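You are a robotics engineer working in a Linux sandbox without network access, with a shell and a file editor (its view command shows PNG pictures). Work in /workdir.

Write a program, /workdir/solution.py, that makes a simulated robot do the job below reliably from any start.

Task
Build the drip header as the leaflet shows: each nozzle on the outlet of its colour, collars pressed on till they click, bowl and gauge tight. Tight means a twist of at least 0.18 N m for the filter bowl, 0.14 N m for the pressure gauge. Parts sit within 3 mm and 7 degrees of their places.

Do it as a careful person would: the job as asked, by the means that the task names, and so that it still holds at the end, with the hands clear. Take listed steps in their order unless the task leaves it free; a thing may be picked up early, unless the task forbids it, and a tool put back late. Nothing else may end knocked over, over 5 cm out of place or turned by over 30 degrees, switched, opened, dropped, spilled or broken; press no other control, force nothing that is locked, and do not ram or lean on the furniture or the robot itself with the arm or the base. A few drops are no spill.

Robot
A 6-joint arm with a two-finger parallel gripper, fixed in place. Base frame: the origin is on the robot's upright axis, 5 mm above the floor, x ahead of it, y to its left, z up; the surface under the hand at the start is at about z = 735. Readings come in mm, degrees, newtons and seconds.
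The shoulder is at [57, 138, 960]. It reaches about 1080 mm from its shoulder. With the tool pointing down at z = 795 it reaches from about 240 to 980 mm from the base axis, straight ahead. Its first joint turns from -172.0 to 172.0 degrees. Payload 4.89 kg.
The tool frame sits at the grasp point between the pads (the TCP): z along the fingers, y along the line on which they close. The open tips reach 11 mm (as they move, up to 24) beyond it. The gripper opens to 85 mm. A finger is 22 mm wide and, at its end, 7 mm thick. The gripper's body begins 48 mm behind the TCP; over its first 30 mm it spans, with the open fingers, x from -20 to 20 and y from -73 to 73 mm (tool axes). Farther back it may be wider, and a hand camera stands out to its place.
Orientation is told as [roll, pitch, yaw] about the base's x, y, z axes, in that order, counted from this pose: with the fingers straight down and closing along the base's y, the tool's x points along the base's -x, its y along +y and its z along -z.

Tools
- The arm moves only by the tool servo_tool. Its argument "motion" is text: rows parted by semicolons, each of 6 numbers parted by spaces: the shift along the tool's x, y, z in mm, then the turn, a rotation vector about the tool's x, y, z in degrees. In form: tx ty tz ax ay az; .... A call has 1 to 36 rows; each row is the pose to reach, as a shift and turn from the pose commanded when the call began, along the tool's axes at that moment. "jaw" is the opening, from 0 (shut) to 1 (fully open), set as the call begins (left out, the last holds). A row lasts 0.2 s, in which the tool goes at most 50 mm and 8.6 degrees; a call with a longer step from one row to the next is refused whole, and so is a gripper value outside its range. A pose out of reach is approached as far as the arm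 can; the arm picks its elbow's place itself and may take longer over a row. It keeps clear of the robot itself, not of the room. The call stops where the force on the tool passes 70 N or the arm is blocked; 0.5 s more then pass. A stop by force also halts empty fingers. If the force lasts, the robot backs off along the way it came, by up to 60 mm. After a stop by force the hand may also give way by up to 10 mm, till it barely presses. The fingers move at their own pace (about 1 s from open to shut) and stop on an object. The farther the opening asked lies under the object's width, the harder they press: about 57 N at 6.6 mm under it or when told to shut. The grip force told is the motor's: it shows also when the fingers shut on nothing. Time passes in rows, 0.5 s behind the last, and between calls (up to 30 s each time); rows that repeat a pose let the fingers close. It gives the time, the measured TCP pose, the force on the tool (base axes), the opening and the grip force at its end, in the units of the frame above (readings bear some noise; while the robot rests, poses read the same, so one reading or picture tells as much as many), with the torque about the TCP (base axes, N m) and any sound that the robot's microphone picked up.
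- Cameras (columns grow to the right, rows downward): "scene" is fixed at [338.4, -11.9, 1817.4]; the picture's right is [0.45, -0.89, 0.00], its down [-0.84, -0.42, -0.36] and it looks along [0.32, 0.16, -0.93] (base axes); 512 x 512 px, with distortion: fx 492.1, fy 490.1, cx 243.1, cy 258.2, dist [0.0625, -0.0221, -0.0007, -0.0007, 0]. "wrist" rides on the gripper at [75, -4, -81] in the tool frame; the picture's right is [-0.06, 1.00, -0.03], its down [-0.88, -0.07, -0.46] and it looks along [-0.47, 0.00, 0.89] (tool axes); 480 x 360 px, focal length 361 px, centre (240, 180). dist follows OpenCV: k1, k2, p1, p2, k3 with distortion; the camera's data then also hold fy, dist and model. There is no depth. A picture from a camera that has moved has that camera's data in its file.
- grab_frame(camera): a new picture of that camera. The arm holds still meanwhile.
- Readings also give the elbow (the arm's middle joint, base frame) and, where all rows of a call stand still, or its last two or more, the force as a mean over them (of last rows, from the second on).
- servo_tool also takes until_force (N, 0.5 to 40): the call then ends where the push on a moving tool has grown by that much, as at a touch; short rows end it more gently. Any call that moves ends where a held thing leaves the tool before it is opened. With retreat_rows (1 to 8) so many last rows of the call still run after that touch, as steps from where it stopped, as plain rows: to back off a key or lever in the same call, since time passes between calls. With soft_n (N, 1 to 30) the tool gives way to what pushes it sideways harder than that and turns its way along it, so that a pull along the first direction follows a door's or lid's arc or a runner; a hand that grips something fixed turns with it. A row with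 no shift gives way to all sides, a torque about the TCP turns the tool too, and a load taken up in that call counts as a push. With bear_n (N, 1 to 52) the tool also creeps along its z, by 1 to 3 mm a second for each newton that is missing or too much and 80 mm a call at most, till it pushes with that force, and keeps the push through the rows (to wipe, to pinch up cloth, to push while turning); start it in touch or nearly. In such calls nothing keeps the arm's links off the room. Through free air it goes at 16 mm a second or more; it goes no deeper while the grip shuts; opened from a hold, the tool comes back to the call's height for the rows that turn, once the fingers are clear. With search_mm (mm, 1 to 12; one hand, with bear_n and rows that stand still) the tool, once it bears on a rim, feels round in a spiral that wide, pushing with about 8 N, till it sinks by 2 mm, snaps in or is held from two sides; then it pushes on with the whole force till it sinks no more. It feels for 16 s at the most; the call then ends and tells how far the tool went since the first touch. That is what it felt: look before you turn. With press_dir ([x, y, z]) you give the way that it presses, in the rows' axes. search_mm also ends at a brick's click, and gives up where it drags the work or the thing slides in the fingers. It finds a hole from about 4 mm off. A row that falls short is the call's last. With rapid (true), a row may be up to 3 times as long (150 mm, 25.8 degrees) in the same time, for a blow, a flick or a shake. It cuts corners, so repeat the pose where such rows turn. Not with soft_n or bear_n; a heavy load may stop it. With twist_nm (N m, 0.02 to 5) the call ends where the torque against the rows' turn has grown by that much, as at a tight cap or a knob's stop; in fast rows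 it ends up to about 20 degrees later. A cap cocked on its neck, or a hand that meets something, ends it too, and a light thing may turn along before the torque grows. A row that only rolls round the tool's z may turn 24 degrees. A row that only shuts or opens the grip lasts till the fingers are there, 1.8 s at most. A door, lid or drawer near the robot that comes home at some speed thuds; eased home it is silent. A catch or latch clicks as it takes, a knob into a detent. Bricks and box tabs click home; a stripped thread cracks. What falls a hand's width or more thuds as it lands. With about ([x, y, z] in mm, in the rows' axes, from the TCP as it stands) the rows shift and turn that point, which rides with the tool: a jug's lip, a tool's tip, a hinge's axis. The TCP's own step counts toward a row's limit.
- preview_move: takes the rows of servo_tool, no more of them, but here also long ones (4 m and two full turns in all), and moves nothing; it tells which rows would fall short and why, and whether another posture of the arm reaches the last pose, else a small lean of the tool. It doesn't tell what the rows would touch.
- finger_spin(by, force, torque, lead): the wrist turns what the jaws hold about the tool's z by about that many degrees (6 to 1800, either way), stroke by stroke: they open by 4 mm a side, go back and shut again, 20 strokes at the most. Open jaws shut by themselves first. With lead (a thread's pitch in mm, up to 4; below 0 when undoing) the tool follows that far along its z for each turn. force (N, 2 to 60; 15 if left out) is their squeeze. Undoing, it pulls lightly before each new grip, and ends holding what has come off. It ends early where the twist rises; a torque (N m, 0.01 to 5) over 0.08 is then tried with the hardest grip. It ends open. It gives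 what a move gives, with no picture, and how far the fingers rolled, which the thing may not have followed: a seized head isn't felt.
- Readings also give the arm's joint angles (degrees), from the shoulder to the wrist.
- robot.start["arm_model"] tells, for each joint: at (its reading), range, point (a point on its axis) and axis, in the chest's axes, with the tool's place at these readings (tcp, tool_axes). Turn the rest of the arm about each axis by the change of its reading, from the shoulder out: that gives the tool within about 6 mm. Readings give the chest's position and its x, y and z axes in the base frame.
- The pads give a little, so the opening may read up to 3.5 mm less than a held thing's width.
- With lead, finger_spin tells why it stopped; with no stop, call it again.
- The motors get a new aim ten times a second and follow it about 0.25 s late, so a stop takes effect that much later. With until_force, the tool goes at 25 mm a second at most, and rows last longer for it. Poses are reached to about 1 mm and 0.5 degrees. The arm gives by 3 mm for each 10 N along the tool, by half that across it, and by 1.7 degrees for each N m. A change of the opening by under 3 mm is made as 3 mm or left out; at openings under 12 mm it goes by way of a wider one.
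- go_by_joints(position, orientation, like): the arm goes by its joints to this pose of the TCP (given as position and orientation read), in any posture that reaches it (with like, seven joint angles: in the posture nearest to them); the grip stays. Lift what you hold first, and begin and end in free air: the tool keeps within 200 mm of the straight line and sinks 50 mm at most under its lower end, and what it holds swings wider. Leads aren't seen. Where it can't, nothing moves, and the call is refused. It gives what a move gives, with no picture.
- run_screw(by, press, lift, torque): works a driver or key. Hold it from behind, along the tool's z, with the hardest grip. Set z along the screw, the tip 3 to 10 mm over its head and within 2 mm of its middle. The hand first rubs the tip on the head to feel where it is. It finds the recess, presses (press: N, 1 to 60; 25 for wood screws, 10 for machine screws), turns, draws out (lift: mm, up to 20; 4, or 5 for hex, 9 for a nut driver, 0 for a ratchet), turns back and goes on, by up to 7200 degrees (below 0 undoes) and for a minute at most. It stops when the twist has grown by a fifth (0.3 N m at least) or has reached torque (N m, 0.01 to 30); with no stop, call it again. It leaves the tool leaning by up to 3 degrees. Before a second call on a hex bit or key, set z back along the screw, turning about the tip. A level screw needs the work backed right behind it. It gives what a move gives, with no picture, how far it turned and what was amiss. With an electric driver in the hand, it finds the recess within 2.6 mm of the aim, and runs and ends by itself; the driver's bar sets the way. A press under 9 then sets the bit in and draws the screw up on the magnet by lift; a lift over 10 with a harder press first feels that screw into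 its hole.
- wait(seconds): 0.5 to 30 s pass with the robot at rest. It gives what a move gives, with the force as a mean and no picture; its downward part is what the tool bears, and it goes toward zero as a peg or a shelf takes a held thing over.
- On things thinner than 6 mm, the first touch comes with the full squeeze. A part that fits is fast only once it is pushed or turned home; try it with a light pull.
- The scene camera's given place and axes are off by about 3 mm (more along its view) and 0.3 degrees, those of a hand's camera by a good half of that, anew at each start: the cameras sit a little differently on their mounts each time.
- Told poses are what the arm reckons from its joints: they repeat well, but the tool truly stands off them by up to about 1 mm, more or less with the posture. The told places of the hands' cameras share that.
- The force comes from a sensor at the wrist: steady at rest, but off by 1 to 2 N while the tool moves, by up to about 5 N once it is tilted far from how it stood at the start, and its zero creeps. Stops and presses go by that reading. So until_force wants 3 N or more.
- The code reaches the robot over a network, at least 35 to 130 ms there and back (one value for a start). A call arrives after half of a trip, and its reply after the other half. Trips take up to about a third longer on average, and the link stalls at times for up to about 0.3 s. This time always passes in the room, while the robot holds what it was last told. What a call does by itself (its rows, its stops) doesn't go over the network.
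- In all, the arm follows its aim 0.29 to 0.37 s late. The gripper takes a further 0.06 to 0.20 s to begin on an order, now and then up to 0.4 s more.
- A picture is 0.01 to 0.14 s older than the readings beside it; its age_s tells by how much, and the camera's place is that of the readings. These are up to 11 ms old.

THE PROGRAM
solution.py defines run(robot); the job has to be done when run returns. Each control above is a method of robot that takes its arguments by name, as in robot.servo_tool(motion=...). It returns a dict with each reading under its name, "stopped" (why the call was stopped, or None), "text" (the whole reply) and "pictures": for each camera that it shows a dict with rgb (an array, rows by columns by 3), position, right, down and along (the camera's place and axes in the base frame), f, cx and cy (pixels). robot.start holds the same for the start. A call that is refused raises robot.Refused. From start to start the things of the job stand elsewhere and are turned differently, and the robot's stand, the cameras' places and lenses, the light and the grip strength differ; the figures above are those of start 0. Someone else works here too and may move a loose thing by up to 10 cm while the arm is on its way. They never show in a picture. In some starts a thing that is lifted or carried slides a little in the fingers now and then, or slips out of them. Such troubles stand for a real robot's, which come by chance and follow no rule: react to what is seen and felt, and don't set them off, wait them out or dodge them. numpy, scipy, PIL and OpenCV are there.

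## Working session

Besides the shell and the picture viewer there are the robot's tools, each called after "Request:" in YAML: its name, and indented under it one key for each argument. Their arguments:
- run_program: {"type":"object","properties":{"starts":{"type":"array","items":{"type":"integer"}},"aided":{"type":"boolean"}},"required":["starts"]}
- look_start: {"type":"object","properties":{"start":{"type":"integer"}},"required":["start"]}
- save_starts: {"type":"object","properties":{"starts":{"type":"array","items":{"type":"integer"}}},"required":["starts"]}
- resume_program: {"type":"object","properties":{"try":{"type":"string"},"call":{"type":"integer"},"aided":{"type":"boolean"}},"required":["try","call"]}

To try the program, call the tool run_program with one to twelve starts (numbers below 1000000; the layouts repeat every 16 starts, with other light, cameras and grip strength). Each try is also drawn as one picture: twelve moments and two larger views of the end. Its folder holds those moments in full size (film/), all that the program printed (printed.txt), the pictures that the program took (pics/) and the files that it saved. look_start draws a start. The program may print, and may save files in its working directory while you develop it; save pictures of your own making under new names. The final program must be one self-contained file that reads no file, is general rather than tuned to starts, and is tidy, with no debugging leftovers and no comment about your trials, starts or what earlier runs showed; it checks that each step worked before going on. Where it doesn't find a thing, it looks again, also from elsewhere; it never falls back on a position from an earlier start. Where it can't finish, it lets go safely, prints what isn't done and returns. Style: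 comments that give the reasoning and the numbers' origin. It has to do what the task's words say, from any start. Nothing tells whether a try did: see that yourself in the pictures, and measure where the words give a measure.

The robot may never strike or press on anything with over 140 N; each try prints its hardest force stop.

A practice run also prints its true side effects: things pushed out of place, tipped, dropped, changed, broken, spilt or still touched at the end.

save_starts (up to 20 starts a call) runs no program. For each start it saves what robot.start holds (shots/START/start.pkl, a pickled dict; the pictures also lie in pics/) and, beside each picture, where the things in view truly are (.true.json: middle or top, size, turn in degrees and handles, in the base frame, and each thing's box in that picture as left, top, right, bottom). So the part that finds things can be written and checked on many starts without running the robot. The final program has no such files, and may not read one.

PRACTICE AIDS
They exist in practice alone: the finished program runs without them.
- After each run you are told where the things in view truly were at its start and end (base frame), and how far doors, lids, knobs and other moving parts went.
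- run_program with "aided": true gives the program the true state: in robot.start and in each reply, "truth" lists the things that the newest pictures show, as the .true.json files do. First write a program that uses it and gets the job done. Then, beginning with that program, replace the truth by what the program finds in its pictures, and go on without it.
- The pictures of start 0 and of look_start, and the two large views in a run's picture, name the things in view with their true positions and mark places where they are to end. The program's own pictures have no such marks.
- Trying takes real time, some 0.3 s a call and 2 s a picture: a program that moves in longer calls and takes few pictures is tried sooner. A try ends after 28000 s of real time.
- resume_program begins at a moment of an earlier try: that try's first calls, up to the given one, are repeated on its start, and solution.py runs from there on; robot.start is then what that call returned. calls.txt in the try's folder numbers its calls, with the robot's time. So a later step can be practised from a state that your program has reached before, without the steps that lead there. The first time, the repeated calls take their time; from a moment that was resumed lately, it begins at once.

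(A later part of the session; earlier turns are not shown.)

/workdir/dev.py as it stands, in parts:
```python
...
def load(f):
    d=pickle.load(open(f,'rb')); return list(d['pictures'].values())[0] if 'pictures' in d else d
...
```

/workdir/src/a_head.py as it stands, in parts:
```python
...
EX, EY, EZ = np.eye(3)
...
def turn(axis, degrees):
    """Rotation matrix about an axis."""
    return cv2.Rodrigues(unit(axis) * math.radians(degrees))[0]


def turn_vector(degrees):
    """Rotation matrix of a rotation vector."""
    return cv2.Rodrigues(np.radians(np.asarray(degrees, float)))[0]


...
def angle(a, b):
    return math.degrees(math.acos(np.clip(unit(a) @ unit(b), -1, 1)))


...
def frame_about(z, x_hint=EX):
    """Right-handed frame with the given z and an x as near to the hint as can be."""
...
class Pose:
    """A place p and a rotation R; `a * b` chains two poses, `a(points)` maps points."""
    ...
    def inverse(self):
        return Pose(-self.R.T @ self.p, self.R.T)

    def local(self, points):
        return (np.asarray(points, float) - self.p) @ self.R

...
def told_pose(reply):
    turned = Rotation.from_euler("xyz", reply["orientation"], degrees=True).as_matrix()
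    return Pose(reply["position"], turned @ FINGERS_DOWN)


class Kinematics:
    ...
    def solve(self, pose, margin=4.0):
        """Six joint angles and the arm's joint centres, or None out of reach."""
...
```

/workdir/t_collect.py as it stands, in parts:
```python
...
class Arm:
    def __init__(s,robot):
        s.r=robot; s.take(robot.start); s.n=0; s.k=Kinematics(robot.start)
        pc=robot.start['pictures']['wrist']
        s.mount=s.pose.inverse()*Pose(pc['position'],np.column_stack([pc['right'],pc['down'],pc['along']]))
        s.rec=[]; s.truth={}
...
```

View /workdir/v/a.png

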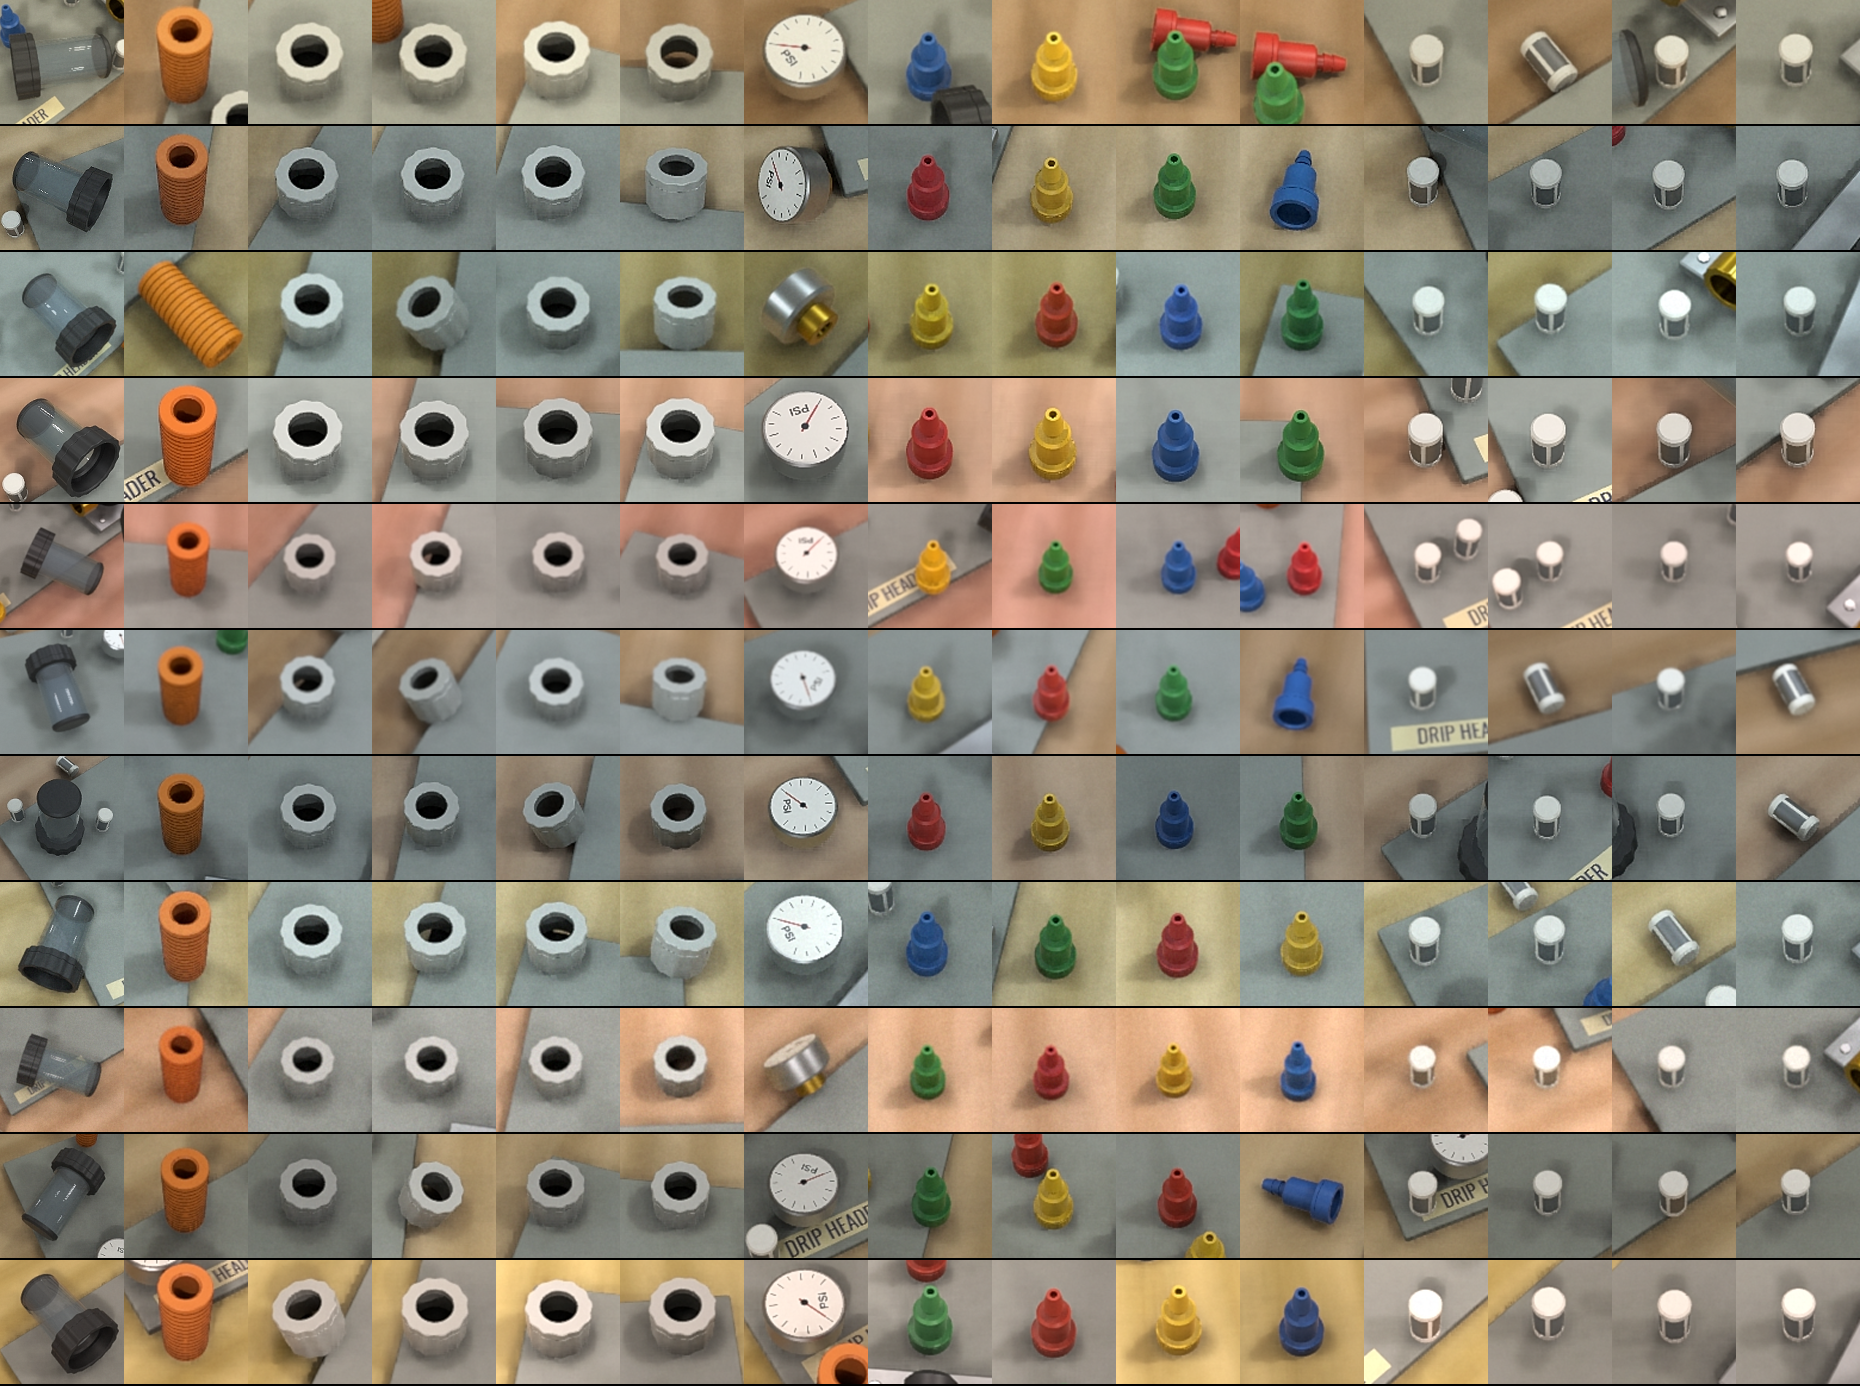

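```bash
cd /workdir; cat > src/b_shapes.py <<'E'


# --------------------------------------------------------------------------
# Shapes
#
# All sizes are in mm for a header that is 410 mm long, read off rectified
# close-up pictures. A kit is a few percent larger or smaller as a whole; that
# one scale is measured on the header.
# --------------------------------------------------------------------------

class Shape:
    """A body of revolution about z.

    `profile` runs from the underside out, up the wall and in over the top. Each
    row is (radius, height, shows as an edge, material of the stretch that follows).
    """

    CELL = 0.25  # mm per cell of the cross-section that rays are tested against

    def __init__(self, profile):
        self.profile = profile
        rz = np.array([row[:2] for row in profile], float)
        self.radius, self.low, self.height = rz[:, 0].max(), rz[:, 1].min(), rz[:, 1].max()
        self.middle = (self.low + self.height) / 2
        self.span = math.hypot(self.radius, self.height - self.middle)
        self.rings = np.array([(r * math.cos(a), r * math.sin(a), z) for r, z in rz
                               for a in np.linspace(0, 2 * math.pi, 24, endpoint=False)])
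        cells = np.round((rz - [0, self.low]) / self.CELL).astype(np.int32) + [0, 2]
        section = np.zeros(tuple(cells.max(0)[::-1] + 3), np.uint8)
        cv2.fillPoly(section, [cells.astype(np.int32)], 1)
        self.section = cv2.erode(section, np.ones((5, 5), np.uint8)) > 0  # a point doesn't hide itself
        self.skin, self.skin_normal, self.skin_material = self._sample_skin(3.0)
        self._outlines = {}

    def _stretches(self):
        for (r0, z0, _, material), (r1, z1, _, _) in zip(self.profile, self.profile[1:]):
            yield r0, z0, r1, z1, material, math.hypot(r1 - r0, z1 - z0)

    def _sample_skin(self, spacing):
        points, normals, materials = [], [], []
        for r0, z0, r1, z1, material, length in self._stretches():
            count = max(1, round(length / spacing))
            for share in (np.arange(count) + 0.5) / count:
                r, z = r0 + share * (r1 - r0), z0 + share * (z1 - z0)
                for a in np.linspace(0, 2 * math.pi, max(3, round(2 * math.pi * r / spacing)), endpoint=False):
                    points.append((r * math.cos(a), r * math.sin(a), z))
                    normals.append(np.array([(z1 - z0) * math.cos(a), (z1 - z0) * math.sin(a), r0 - r1]) / length)
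                    materials.append(material)
        return np.array(points), np.array(normals), np.array(materials)

    def hides(self, points, eye, steps=40):
        """Which of the points are hidden from the eye by this body (all in its own frame)."""
        way = eye - points
        way /= np.linalg.norm(way, axis=1, keepdims=True)
        to_middle = self.middle * EZ - points
        nearest = (to_middle * way).sum(1)
        half = np.sqrt(np.maximum(self.span ** 2 - (to_middle ** 2).sum(1) + nearest ** 2, 0))
        near = np.flatnonzero((half > 0) & (nearest + half > 0))
        first, last = np.maximum(nearest - half, 0)[near], (nearest + half)[near]
        along = first[:, None] + (last - first)[:, None] * np.linspace(0, 1, steps)
        ray = points[near, None] + along[..., None] * way[near, None]
        rows = np.clip(((ray[..., 2] - self.low) / self.CELL + 2.5).astype(int), 0, self.section.shape[0] - 1)
        cols = np.minimum((np.hypot(ray[..., 0], ray[..., 1]) / self.CELL + 0.5).astype(int), self.section.shape[1] - 1)
        hidden = np.zeros(len(points), bool)
        hidden[near] = self.section[rows, cols].any(1)
        return hidden

    def outline(self, polar, distance):
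        """What an eye in the x-z plane sees: edge points, their tangents, skin points, their materials."""
        key = round(polar / 3), round(math.log(distance) * 8)
        if key not in self._outlines:
            polar, distance = math.radians(key[0] * 3), math.exp(key[1] / 8)
            eye = np.array([distance * math.sin(polar) + 1e-6, 0, self.middle + distance * math.cos(polar)])
            points, tangents = self._edges(eye)
            seen = ~self.hides(points, eye, 150)
            to_eye = eye - self.skin
            facing = (to_eye * self.skin_normal).sum(1) / np.linalg.norm(to_eye, axis=1) > 0.35
            skin = np.flatnonzero(facing & (self.skin_material != ""))
            skin = skin[~self.hides(self.skin[skin], eye, 100)]
            self._outlines[key] = points[seen], tangents[seen], self.skin[skin], self.skin_material[skin]
        return self._outlines[key]

    def _edges(self, eye, spacing=2.0):
        points, tangents = [], []
        for r, z, shows, _ in self.profile:
            if shows:
                for a in np.linspace(0, 2 * math.pi, round(2 * math.pi * r / spacing), endpoint=False):
                    points.append((r * math.cos(a), r * math.sin(a), z))
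                    tangents.append((-math.sin(a), math.cos(a), 0))
        for r0, z0, r1, z1, _, length in self._stretches():
            if z1 - z0 < 2:  # flat, or the wall of a bore: no silhouette
                continue
            count = max(1, round(length / spacing))
            for share in (np.arange(count) + 0.5) / count:
                r, z = r0 + share * (r1 - r0), z0 + share * (z1 - z0)
                c = (r + (r1 - r0) / (z1 - z0) * (eye[2] - z)) / eye[0]  # where the sight line grazes the cone
                for s in (-1, 1) if abs(c) < 1 else ():
                    s *= math.sqrt(1 - c * c)
                    points.append((r * c, r * s, z))
                    tangents.append(np.array([(r1 - r0) * c, (r1 - r0) * s, z1 - z0]) / length)
        return np.array(points, float).reshape(-1, 3), np.array(tangents, float).reshape(-1, 3)


class Body:
    """A shape somewhere: its underside's centre is at pose.p."""

    def __init__(self, shape, pose, scale):
        self.shape, self.pose, self.scale = shape, pose, scale

    def at(self, height):
        """The point on the axis at this nominal height."""
        return self.pose.p + self.pose.axis * height * self.scale

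    @property
    def centre(self):
        return self.at(self.shape.middle)

    @property
    def tilt(self):
        return angle(self.pose.axis, EZ)

    def placed(self, pose):
        return Body(self.shape, pose, self.scale)

    def points(self):
        return self.pose(self.shape.skin * self.scale)

    def rims(self):
        return self.pose(self.shape.rings * self.scale)

    def hides(self, points, eye):
        return self.shape.hides(self.pose.local(points) / self.scale, self.pose.local(eye) / self.scale)

    def outline(self, eye):
        to_eye = eye - self.centre
        R = frame_about(self.pose.axis, to_eye)
        edge, tangent, skin, material = self.shape.outline(angle(to_eye, self.pose.axis),
                                                           np.linalg.norm(to_eye) / self.scale)
        return edge @ R.T * self.scale + self.pose.p, tangent @ R.T, skin @ R.T * self.scale + self.pose.p, material


def nozzle_shape(colour):
    return Shape([(0, 12, 0, ""), (9.3, 12, 0, ""), (9.3, 0, 1, colour), (12.6, 0, 1, colour), (12.6, 11, 1, colour),
                  (9, 11, 0, colour), (9, 30, 1, colour), (7, 32, 0, colour), (4, 32, 0, colour), (4, 35, 0, colour),
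                  (5, 35, 0, colour), (4.3, 41, 0, colour), (5, 41, 0, colour), (3.3, 48, 1, ""), (0, 48, 0, "")])


COLOURS = ("red", "yellow", "blue", "green")  # the outlets' order from the inlet, as on the leaflet

SHAPES = {
    "cartridge": Shape([(6.5, 0, 1, "orange"), (13, 0, 1, "orange"), (13, 60, 1, "orange"), (6.5, 60, 1, ""),
                        (6.5, 0, 0, "")]),
    "bowl": Shape([(0, 75, 0, ""), (18, 75, 0, ""), (18, 18, 0, ""), (22.5, 18, 0, "black"), (22.5, 0, 1, "black"),
                   (27.4, 0, 1, "black"), (27.4, 18, 1, "black"), (20.5, 18, 0, "grey"), (20.5, 75, 0, "black"),
                   (20.6, 75, 0, "black"), (20.6, 80, 1, "black"), (0, 80, 0, "")]),
    "gauge": Shape([(0, 9, 0, ""), (5, 9, 0, ""), (5, 0, 0, "brass"), (10.5, 0, 1, "brass"), (10.5, 11, 0, ""),
                    (21, 11, 1, ""), (21, 28, 0, ""), (20, 29, 1, "white"), (0, 29, 0, "")]),
    "strainer": Shape([(0, 0, 0, "white"), (8.5, 0, 1, "white"), (8.5, 5, 1, "grey"), (8.5, 25, 1, "white"),
                       (8.5, 30, 1, "white"), (0, 30, 0, "")]),
    "collar": Shape([(9.5, 21, 0, ""), (13, 21, 0, ""), (13, 0, 1, "grey"), (16.5, 0, 1, "grey"),
                     (16.5, 25.5, 1, "grey"), (9.5, 25.5, 1, "black"), (9.5, 21, 0, "")]),
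    **{colour + " nozzle": nozzle_shape(colour) for colour in COLOURS},
}

# The header, in its own frame: x from the inlet to the outlets, y away from the coloured dots,
# z = 0 on the board.
FILTER_X, GAUGE_X = -146.0, -74.0
OUTLET_X = dict(zip(COLOURS, (-12.0, 46.0, 104.0, 162.0)))
PLATE_TOP, DOT_Y = 6.0, -27.0
OUTLET_TOP, FILTER_TOP, SPIGOT_TOP, BOSS_TOP, STUD_TOP = 66.0, 60.0, 85.5, 52.0, 61.0

HEADER_PIECES = {
    "filter head": (Pose((FILTER_X, 0, 0)), Shape([
        (0, 40, 0, ""), (21.5, 40, 0, "black"), (21.5, FILTER_TOP, 1, "black"), (5.5, FILTER_TOP, 0, "black"),
        (5.5, SPIGOT_TOP - 1, 1, ""), (0, SPIGOT_TOP, 0, "")])),
    "gauge boss": (Pose((GAUGE_X, 0, 0)), Shape([
        (0, 40, 0, ""), (9.5, 40, 0, "black"), (9.5, BOSS_TOP, 1, "black"), (4.7, BOSS_TOP, 1, "brass"),
        (4.7, STUD_TOP - 0.5, 0, "brass"), (0, STUD_TOP, 0, "")])),
    "pipe": (Pose((0, 0, 28), turn(EY, 90)), Shape([
        (0, -184, 0, ""), (13, -184, 0, "black"), (13, 196, 0, ""), (0, 196, 0, "")])),
    **{colour + " outlet": (Pose((x, 0, 0)), Shape([
        (0, 40, 0, ""), (12.8, 40, 1, colour), (12.8, 56, 1, "black"), (12.5, 56, 0, "black"),
        (12.5, OUTLET_TOP, 1, "black"), (9.3, OUTLET_TOP, 1, ""), (9.3, 44, 0, ""), (0, 44, 0, "")]))
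       for colour, x in OUTLET_X.items()},
    **{colour + " dot": (Pose((x, DOT_Y, 0)), Shape([(8, PLATE_TOP, 1, colour), (0, PLATE_TOP, 0, "")]))
       for colour, x in OUTLET_X.items()},
}


def header_bodies(pose, scale):
    return {name: Body(shape, pose * Pose(offset.p * scale, offset.R), scale)
            for name, (offset, shape) in HEADER_PIECES.items()}


# --------------------------------------------------------------------------
# The hand's shape
# --------------------------------------------------------------------------

FULL_GAP = 85.0


def tip_reach(gap):
    """How far the fingertips lie beyond the TCP: they swing on 57.5 mm links, 11 mm open and 24 mm shut."""
    return math.sqrt(57.5 ** 2 - (min(gap, FULL_GAP) / 2 - 5.7) ** 2) - 33.0


def hand_boxes(gap):
    """The hand as boxes (low corner, high corner) in the tool frame; the first two are the fingertips."""
    y, tip = gap / 2, tip_reach(gap)
    fingers = [((-11, y, tip - 18), (11, y + 7.5, tip)),
               ((-11, y, tip - 36), (11, y + 12, tip - 18)),
               ((-14, y, tip - 45), (14, y + 24, tip - 36)),
               ((-20, y - 8, -62), (20, y + 34, tip - 43))]
    boxes = [box for (x0, y0, z0), (x1, y1, z1) in fingers
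             for box in (((x0, y0, z0), (x1, y1, z1)), ((x0, -y1, z0), (x1, -y0, z1)))]
    boxes += [((-20, -30, -62), (20, 30, -48)),     # palm
              ((-20, -73, -95), (20, 73, -58)),     # knuckles
              ((-42, -42, -200), (42, 42, -80)),    # motor housing and sensor
              ((-62, -22, -140), (-30, 22, -92)),   # connector box
              ((30, -20, -118), (100, 20, -68))]    # camera and its bracket
    return np.array(boxes, float)


def box_corners(boxes):
    pick = np.array(list(itertools.product((0, 1), repeat=3)))
    return boxes[:, pick, np.arange(3)]
E
cat > src/c_vision.py <<'E'


# --------------------------------------------------------------------------
# Pictures, and fitting shapes to their edges
# --------------------------------------------------------------------------

def camera_pose(picture):
    axes = np.column_stack([picture["right"], picture["down"], picture["along"]])
    return Pose(picture["position"], Rotation.from_matrix(axes).as_matrix())


class View:
    """A wrist picture with its camera's place."""

    def __init__(self, picture, mount, gap, correction=Pose()):
        self.told = camera_pose(picture)
        self.camera = self.told * correction
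        self.f = picture["f"]
        self.middle = np.array([picture["cx"], picture["cy"]]) - 0.5  # array index of the optical axis
        self.rgb = cv2.GaussianBlur(picture["rgb"].astype(np.float32), (0, 0), 0.7)
        self.free = np.zeros(self.rgb.shape[:2], np.uint8)  # 1 where the fingers aren't in the way
        self.free[2:-2, 2:-2] = 1
        for corners in box_corners(hand_boxes(gap)[:8]):
            seen = (mount * correction).local(corners)
            seen[:, 2] = np.maximum(seen[:, 2], 5)
            hull = cv2.convexHull(np.round(self.f * seen[:, :2] / seen[:, 2:] + self.middle).astype(np.int32))
            cv2.fillConvexPoly(self.free, hull, 0)
            cv2.polylines(self.free, [hull], True, 0, 9)
        self.maps = {}

    @property
    def eye(self):
        return self.camera.p

    def project(self, points, camera=None):
        seen = (camera or self.camera).local(points)
        return self.f * seen[..., :2] / np.maximum(seen[..., 2:], 1.0) + self.middle

    def on_level(self, pixels, z):
        """Where the sight lines of these pixels meet a level plane."""
        flat = (np.asarray(pixels, float) - self.middle) / self.f
        way = np.concatenate([flat, np.ones(flat.shape[:-1] + (1,))], -1) @ self.camera.R.T
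        return self.eye + way * (z - self.eye[2]) / np.minimum(way[..., 2:], -1e-3)

    def read(self, image, pixels):
        """Nearest-pixel values; beyond the picture, those of its border."""
        cols = np.clip((pixels[..., 0] + 0.5).astype(int), 0, image.shape[1] - 1)
        rows = np.clip((pixels[..., 1] + 0.5).astype(int), 0, image.shape[0] - 1)
        return image[rows, cols]

    def shows(self, points):
        return self.read(self.free, self.project(points)) > 0

    def normals(self, points, tangents):
        """Pixels of edge points and the edge's normal there."""
        pixels = self.project(points)
        along = self.project(points + 0.1 * tangents) - pixels
        along /= np.linalg.norm(along, axis=1, keepdims=True) + 1e-9
        return pixels, along[:, ::-1] * [1, -1]

    def edges(self, blur):
        """Edge direction (as a doubled angle) times a strength that saturates at 1.

        Saturation makes a faint grey-on-grey rim count as much as a bright one, while
        grain and soft shadows, below about 4 grey levels per pixel, count for little.
        """
        if ("edges", blur) not in self.maps:
            if blur:
                field = cv2.GaussianBlur(self.edges(0), (0, 0), blur)
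            else:
                gx, gy = (cv2.Sobel(self.rgb, cv2.CV_32F, *order, scale=1 / 8) for order in ((1, 0), (0, 1)))
                xx, xy, yy = (gx * gx).mean(2), (gx * gy).mean(2), (gy * gy).mean(2)
                field = np.dstack([xx - yy, 2 * xy]) * (self.free / (xx + yy + 4.0 ** 2))[..., None]
            self.maps["edges", blur] = field
        return self.maps["edges", blur]

    def snap(self, pixels, normals, reach):
        """Offset along each normal to the strongest edge within reach (pixels), and that edge's weight."""
        steps = np.arange(-math.ceil(reach) - 1, math.ceil(reach) + 1.1, 0.5)
        sideways = normals[:, None, ::-1] * [1, -1]
        line = pixels[:, None] + steps[:, None] * normals[:, None]
        strip = sum(cv2.remap(self.rgb, (line + k * sideways).astype(np.float32), None, cv2.INTER_LINEAR,
                              borderMode=cv2.BORDER_REPLICATE) for k in (-1, 0, 1)) / 3
        slope = np.sqrt(((strip[:, 2:] - strip[:, :-2]) ** 2).mean(2))
        left, mid, right, steps = slope[:, :-2], slope[:, 1:-1], slope[:, 2:], steps[2:-2]
        merit = ((mid >= left) & (mid > right)) * np.sqrt(mid) * np.exp(-(steps / reach) ** 2)
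        pick = np.arange(len(pixels)), merit.argmax(1)
        bend = np.minimum(left[pick] - 2 * mid[pick] + right[pick], -1e-6)
        offset = steps[pick[1]] + np.clip(0.25 * (left[pick] - right[pick]) / bend, -0.25, 0.25)
        return offset, (merit[pick] > 0) * mid[pick] ** 2 / (mid[pick] ** 2 + 6.0 ** 2)


def visible_edges(view, body, others=()):
    points, tangents = body.outline(view.eye)[:2]
    keep = view.shows(points)
    for other in others:
        if other is not body and keep.any():
            keep[keep] = ~other.hides(points[keep], view.eye)
    return points[keep], tangents[keep]


def fit_edges(model, start, spread, views, reaches, others=()):
    """Adjusts parameters until the model's edges lie on the pictures' edges.

    model(parameters) gives (bodies, cameras): the bodies to fit and a camera pose for each
    view. `spread` is how far each parameter may be expected from `start`; `reaches` lists
    the search width in mm for each round.
    """
    start, spread = np.array(start, float), np.array(spread, float)
    x = np.zeros(len(start))  # in units of the spread
    for reach in reaches:
        bodies, cameras = model(start + x * spread)
        nudged = [model(start + (x + 1e-3 * step) * spread) for step in np.eye(len(x))]
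        rows, misses, weights, widths = [], [], [], []
        for i, (view, camera) in enumerate(zip(views, cameras)):
            view.camera = camera
            for j, body in enumerate(bodies):
                points, tangents = visible_edges(view, body, [*bodies, *others])
                if len(points) < 4:
                    continue
                pixels, normals = view.normals(points, tangents)
                width = max(1.5, reach * view.f / np.linalg.norm(body.centre - view.eye))
                miss, weight = view.snap(pixels, normals, width)
                own = body.pose.local(points) / body.scale
                rows.append(np.column_stack([
                    ((view.project(moved[j].pose(own * moved[j].scale), eyes[i]) - pixels) * normals).sum(1) / 1e-3
                    for moved, eyes in nudged]))
                misses.append(miss)
                weights.append(weight)
                widths.append(np.full(len(miss), 0.35 * width))
        if not rows:
            break
        J, miss, weight, width = np.vstack(rows), *map(np.concatenate, (misses, weights, widths))
        step = np.zeros(len(x))
        for loosen in (3.0, 1.5, 1.0):  # Cauchy weights, so that wrong edges fade out
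            w = weight / (1 + ((miss - J @ step) / (loosen * width)) ** 2)
            step = np.linalg.solve(J.T @ (w[:, None] * J) + np.eye(len(x)), J.T @ (w * miss) - x)
        x += step
    result = start + x * spread
    for view, camera in zip(views, model(result)[1]):
        view.camera = camera
    return result


def fit_body(body, views, reaches=(3, 2, 1.2, 0.8), shift=6.0, lean=10.0, others=()):
    """The body moved and tilted onto its edges; shift (mm) and lean (degrees) say how sure the guess is."""
    centre, R = body.centre, body.pose.R

    def model(x):
        turned = R @ turn_vector((x[3], x[4], 0))
        pose = Pose(centre + x[:3] - turned[:, 2] * body.shape.middle * body.scale, turned)
        return [body.placed(pose)], [view.camera for view in views]

    spread = [*np.broadcast_to(shift, 3), *np.broadcast_to(lean, 2)]
    return model(fit_edges(model, np.zeros(5), spread, views, reaches, others))[0][0]


def edge_agreement(body, views, others=()):
    """Mean match of the body's outline with the pictures' edges: 1 is perfect, 0 is chance."""
    total = count = 0
    for view in views:
        points, tangents = visible_edges(view, body, others)
        if len(points):
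            pixels, n = view.normals(points, tangents)
            doubled = np.column_stack([n[:, 0] ** 2 - n[:, 1] ** 2, 2 * n[:, 0] * n[:, 1]])
            total += (view.read(view.edges(0), pixels) * doubled).sum()
            count += len(points)
    return total / (count + 10)
E
cat > build.sh <<'E'
cd /workdir; cat src/[a-z]_*.py > sol.py
E
sh build.sh; cat > dv.py <<'E'
from sol import *
import pickle,time
np.set_printoptions(precision=2,suppress=True,linewidth=170)
SETS=(0,2,4,5,6,8,10,11,12,13,14)
def kind(n):
    if 'nozzle' in n: return n.split()[0]+' nozzle'
    k=n.split()[-1]; return k if k in SHAPES else None
def dataset(i):
    rec,tr=pickle.load(open(f'/workdir/data/{i}.pkl','rb'))
    mount=told_pose(rec[0]).inverse()*camera_pose(rec[0]['pictures']['wrist'])
    h=[t for t in tr if 'pipe' in t['name']][0]
    H=Pose([*h['centre'][:2],h['foot_top_z'][0]],turn(EZ,h['yaw']))
    parts=[]
    for t in tr:
        if kind(t['name']) and all(np.linalg.norm(np.array(t['centre'])-u['centre'])>15 for u in parts): parts.append(t)
    return rec,mount,H,h['size'][0]/410,parts
def draw(view,bodies,k=2,others=(),box=None,col=(255,0,255)):
    im=cv2.resize(np.clip(view.rgb[:,:,::-1],0,255).astype(np.uint8),None,fx=k,fy=k,interpolation=cv2.INTER_CUBIC)
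    im[cv2.resize(view.free,None,fx=k,fy=k,interpolation=0)==0]//=np.array([1,2,1],np.uint8)
    for b in bodies:
        P,_=visible_edges(view,b,[*bodies,*others])
        for u in (view.project(P)+.5)*k-.5:
            cv2.circle(im,tuple(int(round(x)) for x in u),0 if k<3 else 1,col,-1)
    if box is not None:
        c,w=box; u=((view.project(c)+.5)*k).astype(int); w=int(w*k)
        im=np.pad(im,((2*w,2*w),(2*w,2*w),(0,0))); u=np.clip(u,-w,np.array(im.shape[1::-1])-3*w)+2*w; im=im[u[1]-w:u[1]+w,u[0]-w:u[0]+w]
    return im[::-1,::-1].copy()
def grid(ims,cols,size=None):
    if size: ims=[cv2.resize(i,(size,size),interpolation=cv2.INTER_AREA) for i in ims]
    ims=list(ims)
    while len(ims)%cols: ims.append(ims[0]*0)
    return np.vstack([np.hstack(ims[i:i+cols]) for i in range(0,len(ims),cols)])
def calib(views,H,s,reaches=(4,3,2,1.2,.8,.8)):
    def model(x):
        corr=Pose(x[5:8],turn_vector(x[8:11]))
        return list(header_bodies(Pose(H.p+x[:3],turn(EZ,x[3])@H.R),x[4]).values()),[v.told*corr for v in views]
    x=fit_edges(model,[0,0,0,0,s,0,0,0,0,0,0],[10,10,10,2,.05,2,2,2,.2,.2,.2],views,reaches)
    return Pose(H.p+x[:3],turn(EZ,x[3])@H.R),x[4],Pose(x[5:8],turn_vector(x[8:11])),x
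E
python3 - <<'E'
from dv import *
for i in SETS[:4]:
    rec,mount,H,s,parts=dataset(i)
    V=[View(r['pictures']['wrist'],mount,85) for r in rec if r['name'].startswith('cal')]
    t=time.time(); H2,s2,corr,x=calib(V,H,s); print(i,round(s,4),round(s2,4),x,round(time.time()-t,1))
    if i==0:
        B=list(header_bodies(H2,s2).values())
        cv2.imwrite('v/a.png',grid([draw(v,B) for v in (V[0],V[1],V[3],V[5])],2))
E
```

```text
0 1.061 1.0544 [ 0.63 -0.04  0.09 -0.45  1.05 -0.68  0.07  0.82  0.01  0.01  0.19] 0.6
2 1.0512 1.0472 [-0.37 -0.32 -0.4   0.24  1.05 -2.31 -1.67 -2.97  0.13 -0.01 -0.14] 0.5
4 1.0366 1.0275 [-0.36 -0.72 -0.   -0.21  1.03  0.19 -0.41  2.33  0.13  0.02 -0.21] 0.5
5 1.0439 1.0397 [ 0.03 -0.64 -0.1  -0.22  1.04 -0.18 -0.17  0.14 -0.04 -0.07 -0.07] 0.4
```

View /workdir/v/a.png

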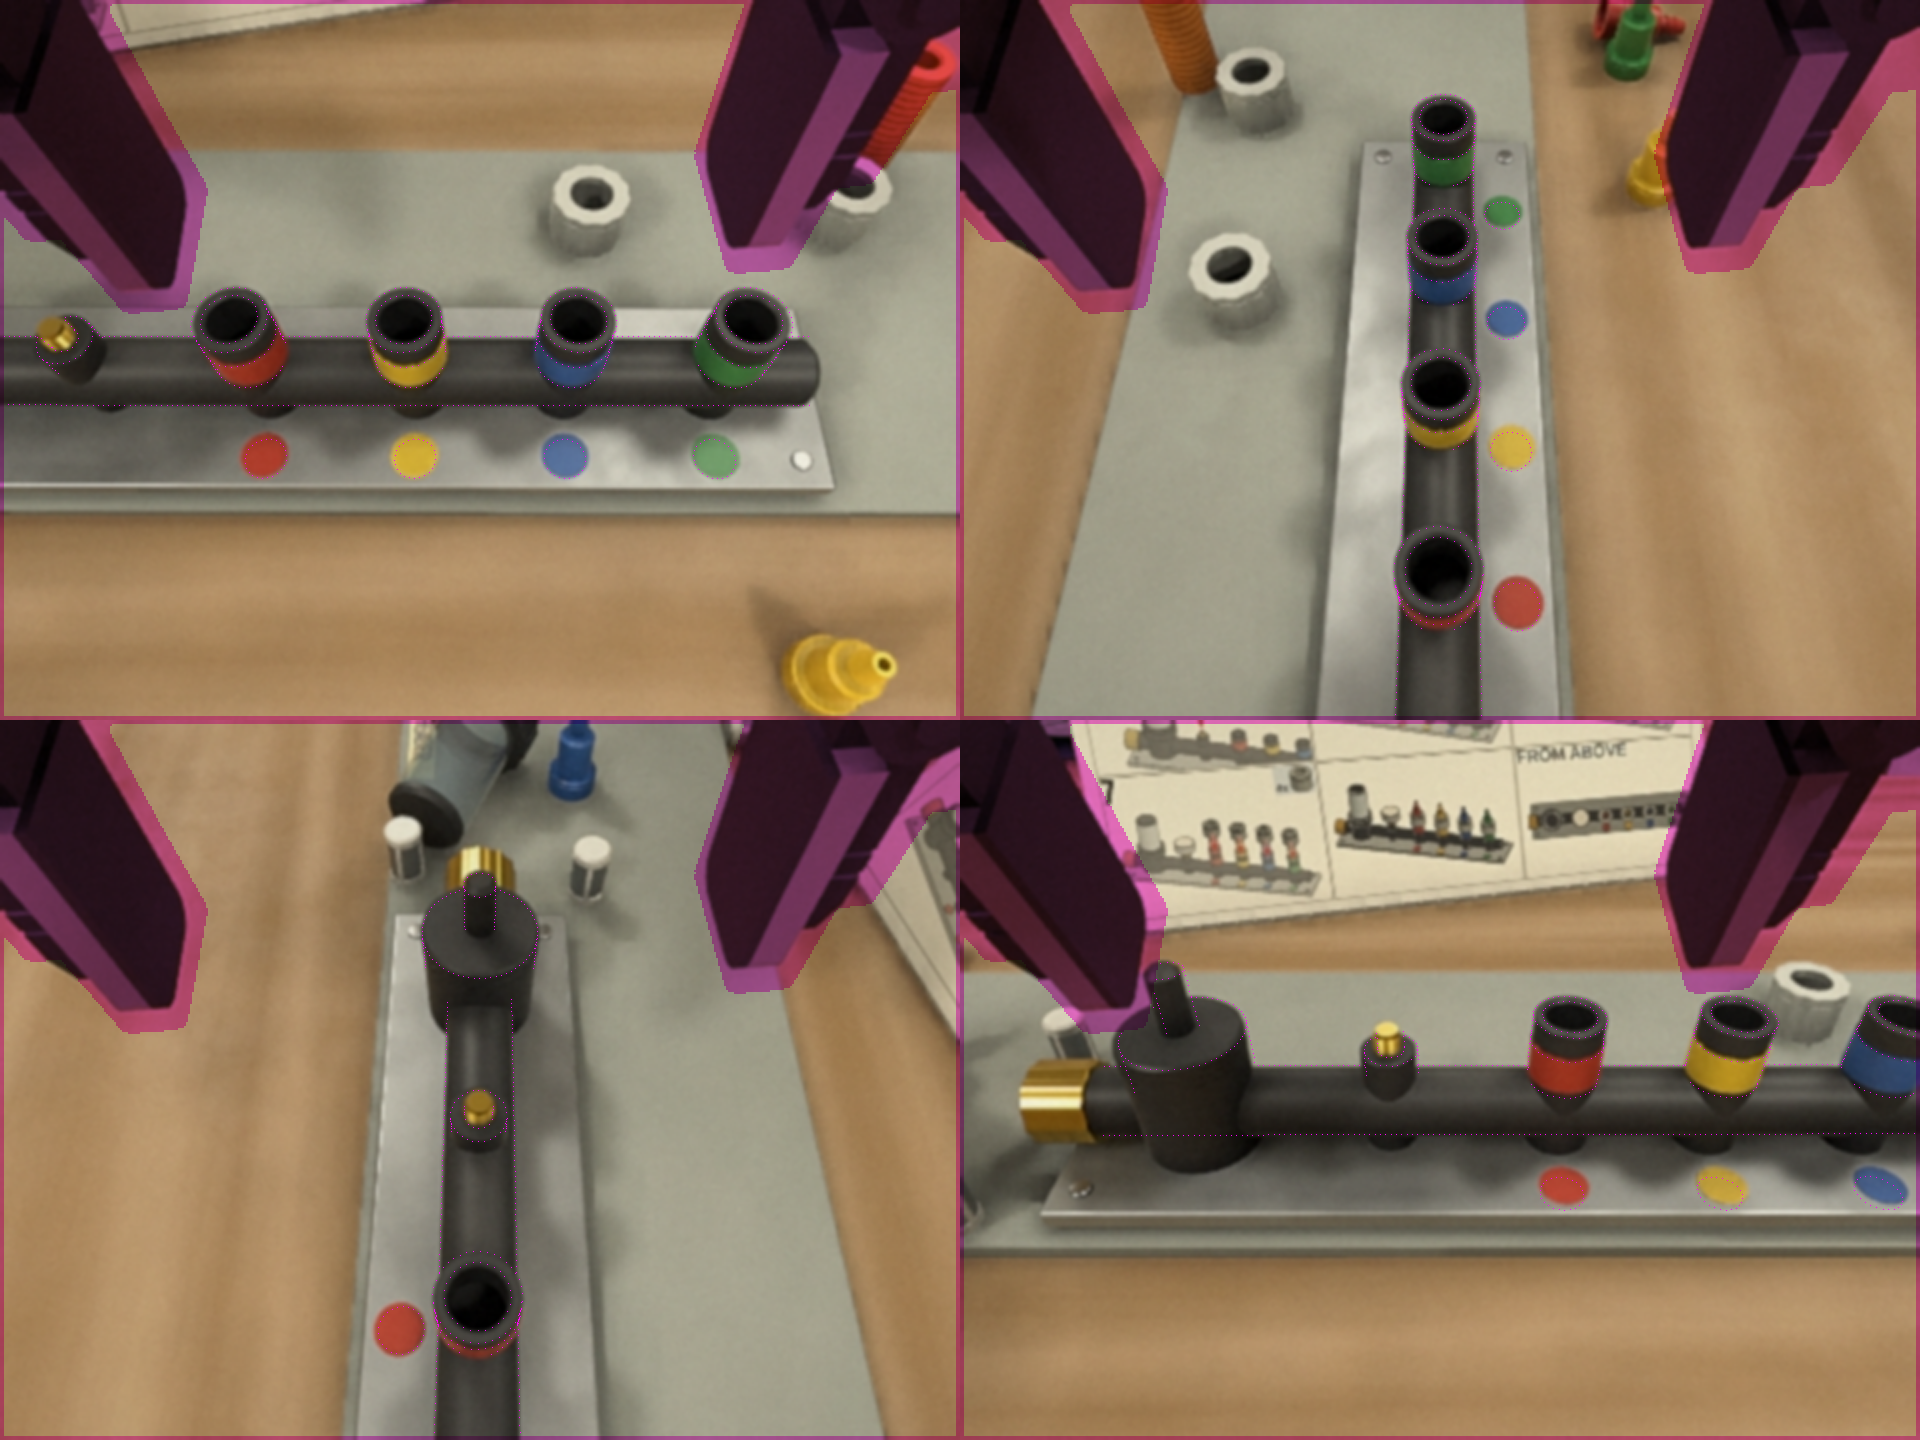

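```bash
cd /workdir; cat > ringfit.py <<'E'
from dv import *
import collections,sys
acc=collections.defaultdict(list)
def gather(name,body,views,others,i):
    sh=body.shape
    for v in views:
        P,T=visible_edges(v,body,others)
        if len(P)<4: continue
        L=body.pose.local(P)/body.scale; r=np.hypot(L[:,0],L[:,1]); ring=np.abs(T@body.pose.axis)<0.01
        px,n=v.normals(P,T); k=v.f/np.linalg.norm(body.centre-v.eye)
        m,w=v.snap(px,n,max(1.5,1.2*k))
        rad=(L*[1,1,0]/r[:,None])@body.pose.R.T
        J=np.column_stack([((v.project(P+0.01*body.scale*d)-px)*n).sum(1)/.01 for d in (rad,body.pose.R[:,2],body.pose.R[:,0],body.pose.R[:,1])])
        for j in range(len(P)):
            key=(name,'ring',round(r[j],1),round(L[j,2],1)) if ring[j] else (name,'side',round(r[j]*2)/2,0)
            acc[key].append((*J[j],m[j],w[j],i))
for i in SETS:
    rec,mount,H,s,parts=dataset(i)
    V=[View(r['pictures']['wrist'],mount,85) for r in rec if r['name'].startswith('cal')]
    H2,s2,corr,x=calib(V,H,s); hb=header_bodies(H2,s2)
    out=[]
    if 'h' in sys.argv[1]:
        for n,b in hb.items(): gather(n,b,V,list(hb.values()),i)
    C=[View(r['pictures']['wrist'],mount,85,corr) for r in rec if r['name'].startswith('close')]
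    for t in parts:
        if t['tilt'] or 'p' not in sys.argv[1]: continue
        sh=SHAPES[kind(t['name'])]; b=Body(sh,Pose(np.array(t['centre'])-EZ*sh.middle*s2),s2)
        vs=[v for v in C if v.shows(b.centre) and np.linalg.norm(v.eye-b.centre)<330]
        b2=fit_body(b,vs,lean=0.01); gather(t['name'].split()[-1],b2,vs,[],i)
        out.append(b2.centre-t['centre'])
        acc['z',t['name'].split()[-1]].append(((b2.pose.p[2]-H2.p[2]+4)%8-4,t['size'][2]/s2,t['size'][0]/s2))
    print(i,round(s/s2,4),x,np.mean(out,0) if out else '',np.std(out,0) if out else '')
for k in sorted(acc,key=str):
    A=np.array(acc[k])
    if k[0]=='z': print(k,np.median(A,0),A.std(0)); continue
    if len(A)<150: continue
    cols=[0,1,2,3] if k[1]=='ring' else [0,2,3]
    if 'h' not in sys.argv[1]: cols=[c for c in cols if c<2]
    J=A[:,cols];x=np.zeros(len(cols))
    for _ in range(5):
        w=A[:,5]/(1+((A[:,4]-J@x)/.6)**2); x=np.linalg.solve(J.T@(w[:,None]*J)+np.eye(len(x))*3,J.T@(w*A[:,4]))
    print(k,len(A),x,'mad %.2f w %.2f'%(np.median(abs(A[:,4]-J@x)),A[:,5].mean()))
E
python3 ringfit.py h
```

```text
0 1.0062 [ 0.63 -0.04  0.09 -0.45  1.05 -0.68  0.07  0.82  0.01  0.01  0.19]  
2 1.0038 [-0.37 -0.32 -0.4   0.24  1.05 -2.31 -1.67 -2.97  0.13 -0.01 -0.14]  
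4 1.0088 [-0.36 -0.72 -0.   -0.21  1.03  0.19 -0.41  2.33  0.13  0.02 -0.21]  
5 1.0041 [ 0.03 -0.64 -0.1  -0.22  1.04 -0.18 -0.17  0.14 -0.04 -0.07 -0.07]  
6 1.0051 [-0.18  0.4   0.26  0.23  0.96  0.67  0.7   1.2   0.49  0.09  0.13]  
8 1.0047 [-0.06  0.29  0.2  -0.29  0.97 -2.18  0.82 -1.3   0.48  0.05 -0.09]  
10 1.0034 [-0.48  0.87  0.6   0.17  0.95 -1.37 -0.49 -2.09  0.09  0.04 -0.13]  
11 1.0072 [ 0.61 -0.32 -0.03  0.11  1.07  0.24 -1.81 -0.31  0.05 -0.22  0.18]  
12 1.005 [ 0.18 -0.48  0.29  0.06  1.   -2.43 -0.38 -0.01  0.05  0.16  0.09]  
13 1.0081 [ 0.71 -0.23  0.19 -0.17  0.97 -1.79 -0.39  0.74  0.17  0.13 -0.09]  
14 1.0042 [ 0.1   0.22 -0.06  0.32  1.06  0.18 -2.44 -0.    0.13  0.02  0.02]  
('blue dot', 'ring', np.float64(8.0), np.float64(6.0)) 1578 [ 0.64  3.   -0.11 -0.22] mad 0.31 w 0.66
('blue outlet', 'ring', np.float64(12.5), np.float64(66.0)) 1790 [ 0.06 -0.16 -0.16  0.04] mad 0.32 w 0.81
('blue outlet', 'ring', np.float64(12.8), np.float64(40.0)) 997 [ 0.03  1.45 -0.23  0.06] mad 0.33 w 0.80
('blue outlet', 'ring', np.float64(12.8), np.float64(56.0)) 1156 [-0.16  0.68 -0.38  0.09] mad 0.31 w 0.88
('blue outlet', 'ring', np.float64(9.3), np.float64(66.0)) 1329 [-0.52 -0.25 -0.35 -0.06] mad 0.27 w 0.90
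('blue outlet', 'side', 12.5, 0) 470 [ 0.11 -0.3   0.01] mad 0.24 w 0.95
('blue outlet', 'side', 13.0, 0) 817 [-0.07 -0.29  0.02] mad 0.29 w 0.87
('filter head', 'ring', np.float64(21.5), np.float64(60.0)) 3461 [ 0.52 -0.54 -1.33  0.12] mad 0.37 w 0.71
('filter head', 'ring', np.float64(5.5), np.float64(84.5)) 761 [ 0.08 -0.47 -0.89  0.09] mad 0.50 w 0.62
('filter head', 'side', 21.5, 0) 1122 [ 0.6  -1.53  0.09] mad 0.29 w 0.87
('filter head', 'side', 5.5, 0) 1166 [ 0.25 -1.42  0.1 ] mad 0.28 w 0.59
('gauge boss', 'ring', np.float64(4.7), np.float64(52.0)) 594 [-0.11  0.47 -0.99  0.34] mad 0.39 w 0.89
('gauge boss', 'ring', np.float64(9.5), np.float64(52.0)) 1801 [ 0.35 -0.59 -0.83  0.23] mad 0.41 w 0.54
('gauge boss', 'side', 4.5, 0) 528 [-0.05 -0.65  0.54] mad 0.48 w 0.88
('gauge boss', 'side', 9.5, 0) 816 [ 0.32 -0.84  0.12] mad 0.49 w 0.50
('green dot', 'ring', np.float64(8.0), np.float64(6.0)) 793 [ 0.68  2.54 -0.18 -0.22] mad 0.29 w 0.74
('green outlet', 'ring', np.float64(12.5), np.float64(66.0)) 926 [-0.12 -0.16 -0.7   0.08] mad 0.27 w 0.87
('green outlet', 'ring', np.float64(12.8), np.float64(40.0)) 472 [-0.03  1.36 -0.72  0.06] mad 0.32 w 0.80
('green outlet', 'ring', np.float64(12.8), np.float64(56.0)) 616 [-0.04  0.77 -0.64  0.06] mad 0.32 w 0.82
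('green outlet', 'ring', np.float64(9.3), np.float64(66.0)) 684 [-0.46 -0.07 -0.87 -0.15] mad 0.37 w 0.90
('green outlet', 'side', 12.5, 0) 239 [-0.09 -0.82 -0.02] mad 0.24 w 0.82
('green outlet', 'side', 13.0, 0) 410 [-0.16 -0.82 -0.04] mad 0.26 w 0.81
('pipe', 'side', 13.0, 0) 16038 [-0.11  0.7   0.01] mad 0.19 w 0.83
('red dot', 'ring', np.float64(8.0), np.float64(6.0)) 1925 [ 0.7   3.53  0.5  -0.17] mad 0.26 w 0.70
('red outlet', 'ring', np.float64(12.5), np.float64(66.0)) 2975 [ 0.05 -0.12  0.46  0.07] mad 0.35 w 0.78
('red outlet', 'ring', np.float64(12.8), np.float64(40.0)) 1346 [0.11 1.6  0.46 0.05] mad 0.31 w 0.85
('red outlet', 'ring', np.float64(12.8), np.float64(56.0)) 1742 [-0.11  0.93  0.45  0.11] mad 0.30 w 0.88
('red outlet', 'ring', np.float64(9.3), np.float64(66.0)) 2221 [-0.5  -0.42  0.5   0.04] mad 0.29 w 0.89
('red outlet', 'side', 12.5, 0) 761 [0.13 0.5  0.08] mad 0.21 w 0.88
('red outlet', 'side', 13.0, 0) 1224 [-0.08  0.49  0.03] mad 0.24 w 0.92
('yellow dot', 'ring', np.float64(8.0), np.float64(6.0)) 1681 [ 0.59  3.3   0.1  -0.22] mad 0.33 w 0.63
('yellow outlet', 'ring', np.float64(12.5), np.float64(66.0)) 2507 [-0.03 -0.11  0.14  0.04] mad 0.29 w 0.80
('yellow outlet', 'ring', np.float64(12.8), np.float64(40.0)) 1217 [0.06 1.47 0.11 0.06] mad 0.25 w 0.91
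('yellow outlet', 'ring', np.float64(12.8), np.float64(56.0)) 1564 [-0.36  0.65  0.02  0.09] mad 0.26 w 0.95
('yellow outlet', 'ring', np.float64(9.3), np.float64(66.0)) 1866 [-0.52 -0.47  0.13  0.05] mad 0.28 w 0.91
('yellow outlet', 'side', 12.5, 0) 679 [-0.07  0.11  0.07] mad 0.18 w 0.91
('yellow outlet', 'side', 13.0, 0) 1102 [-0.08 -0.06 -0.13] mad 0.49 w 0.89
```

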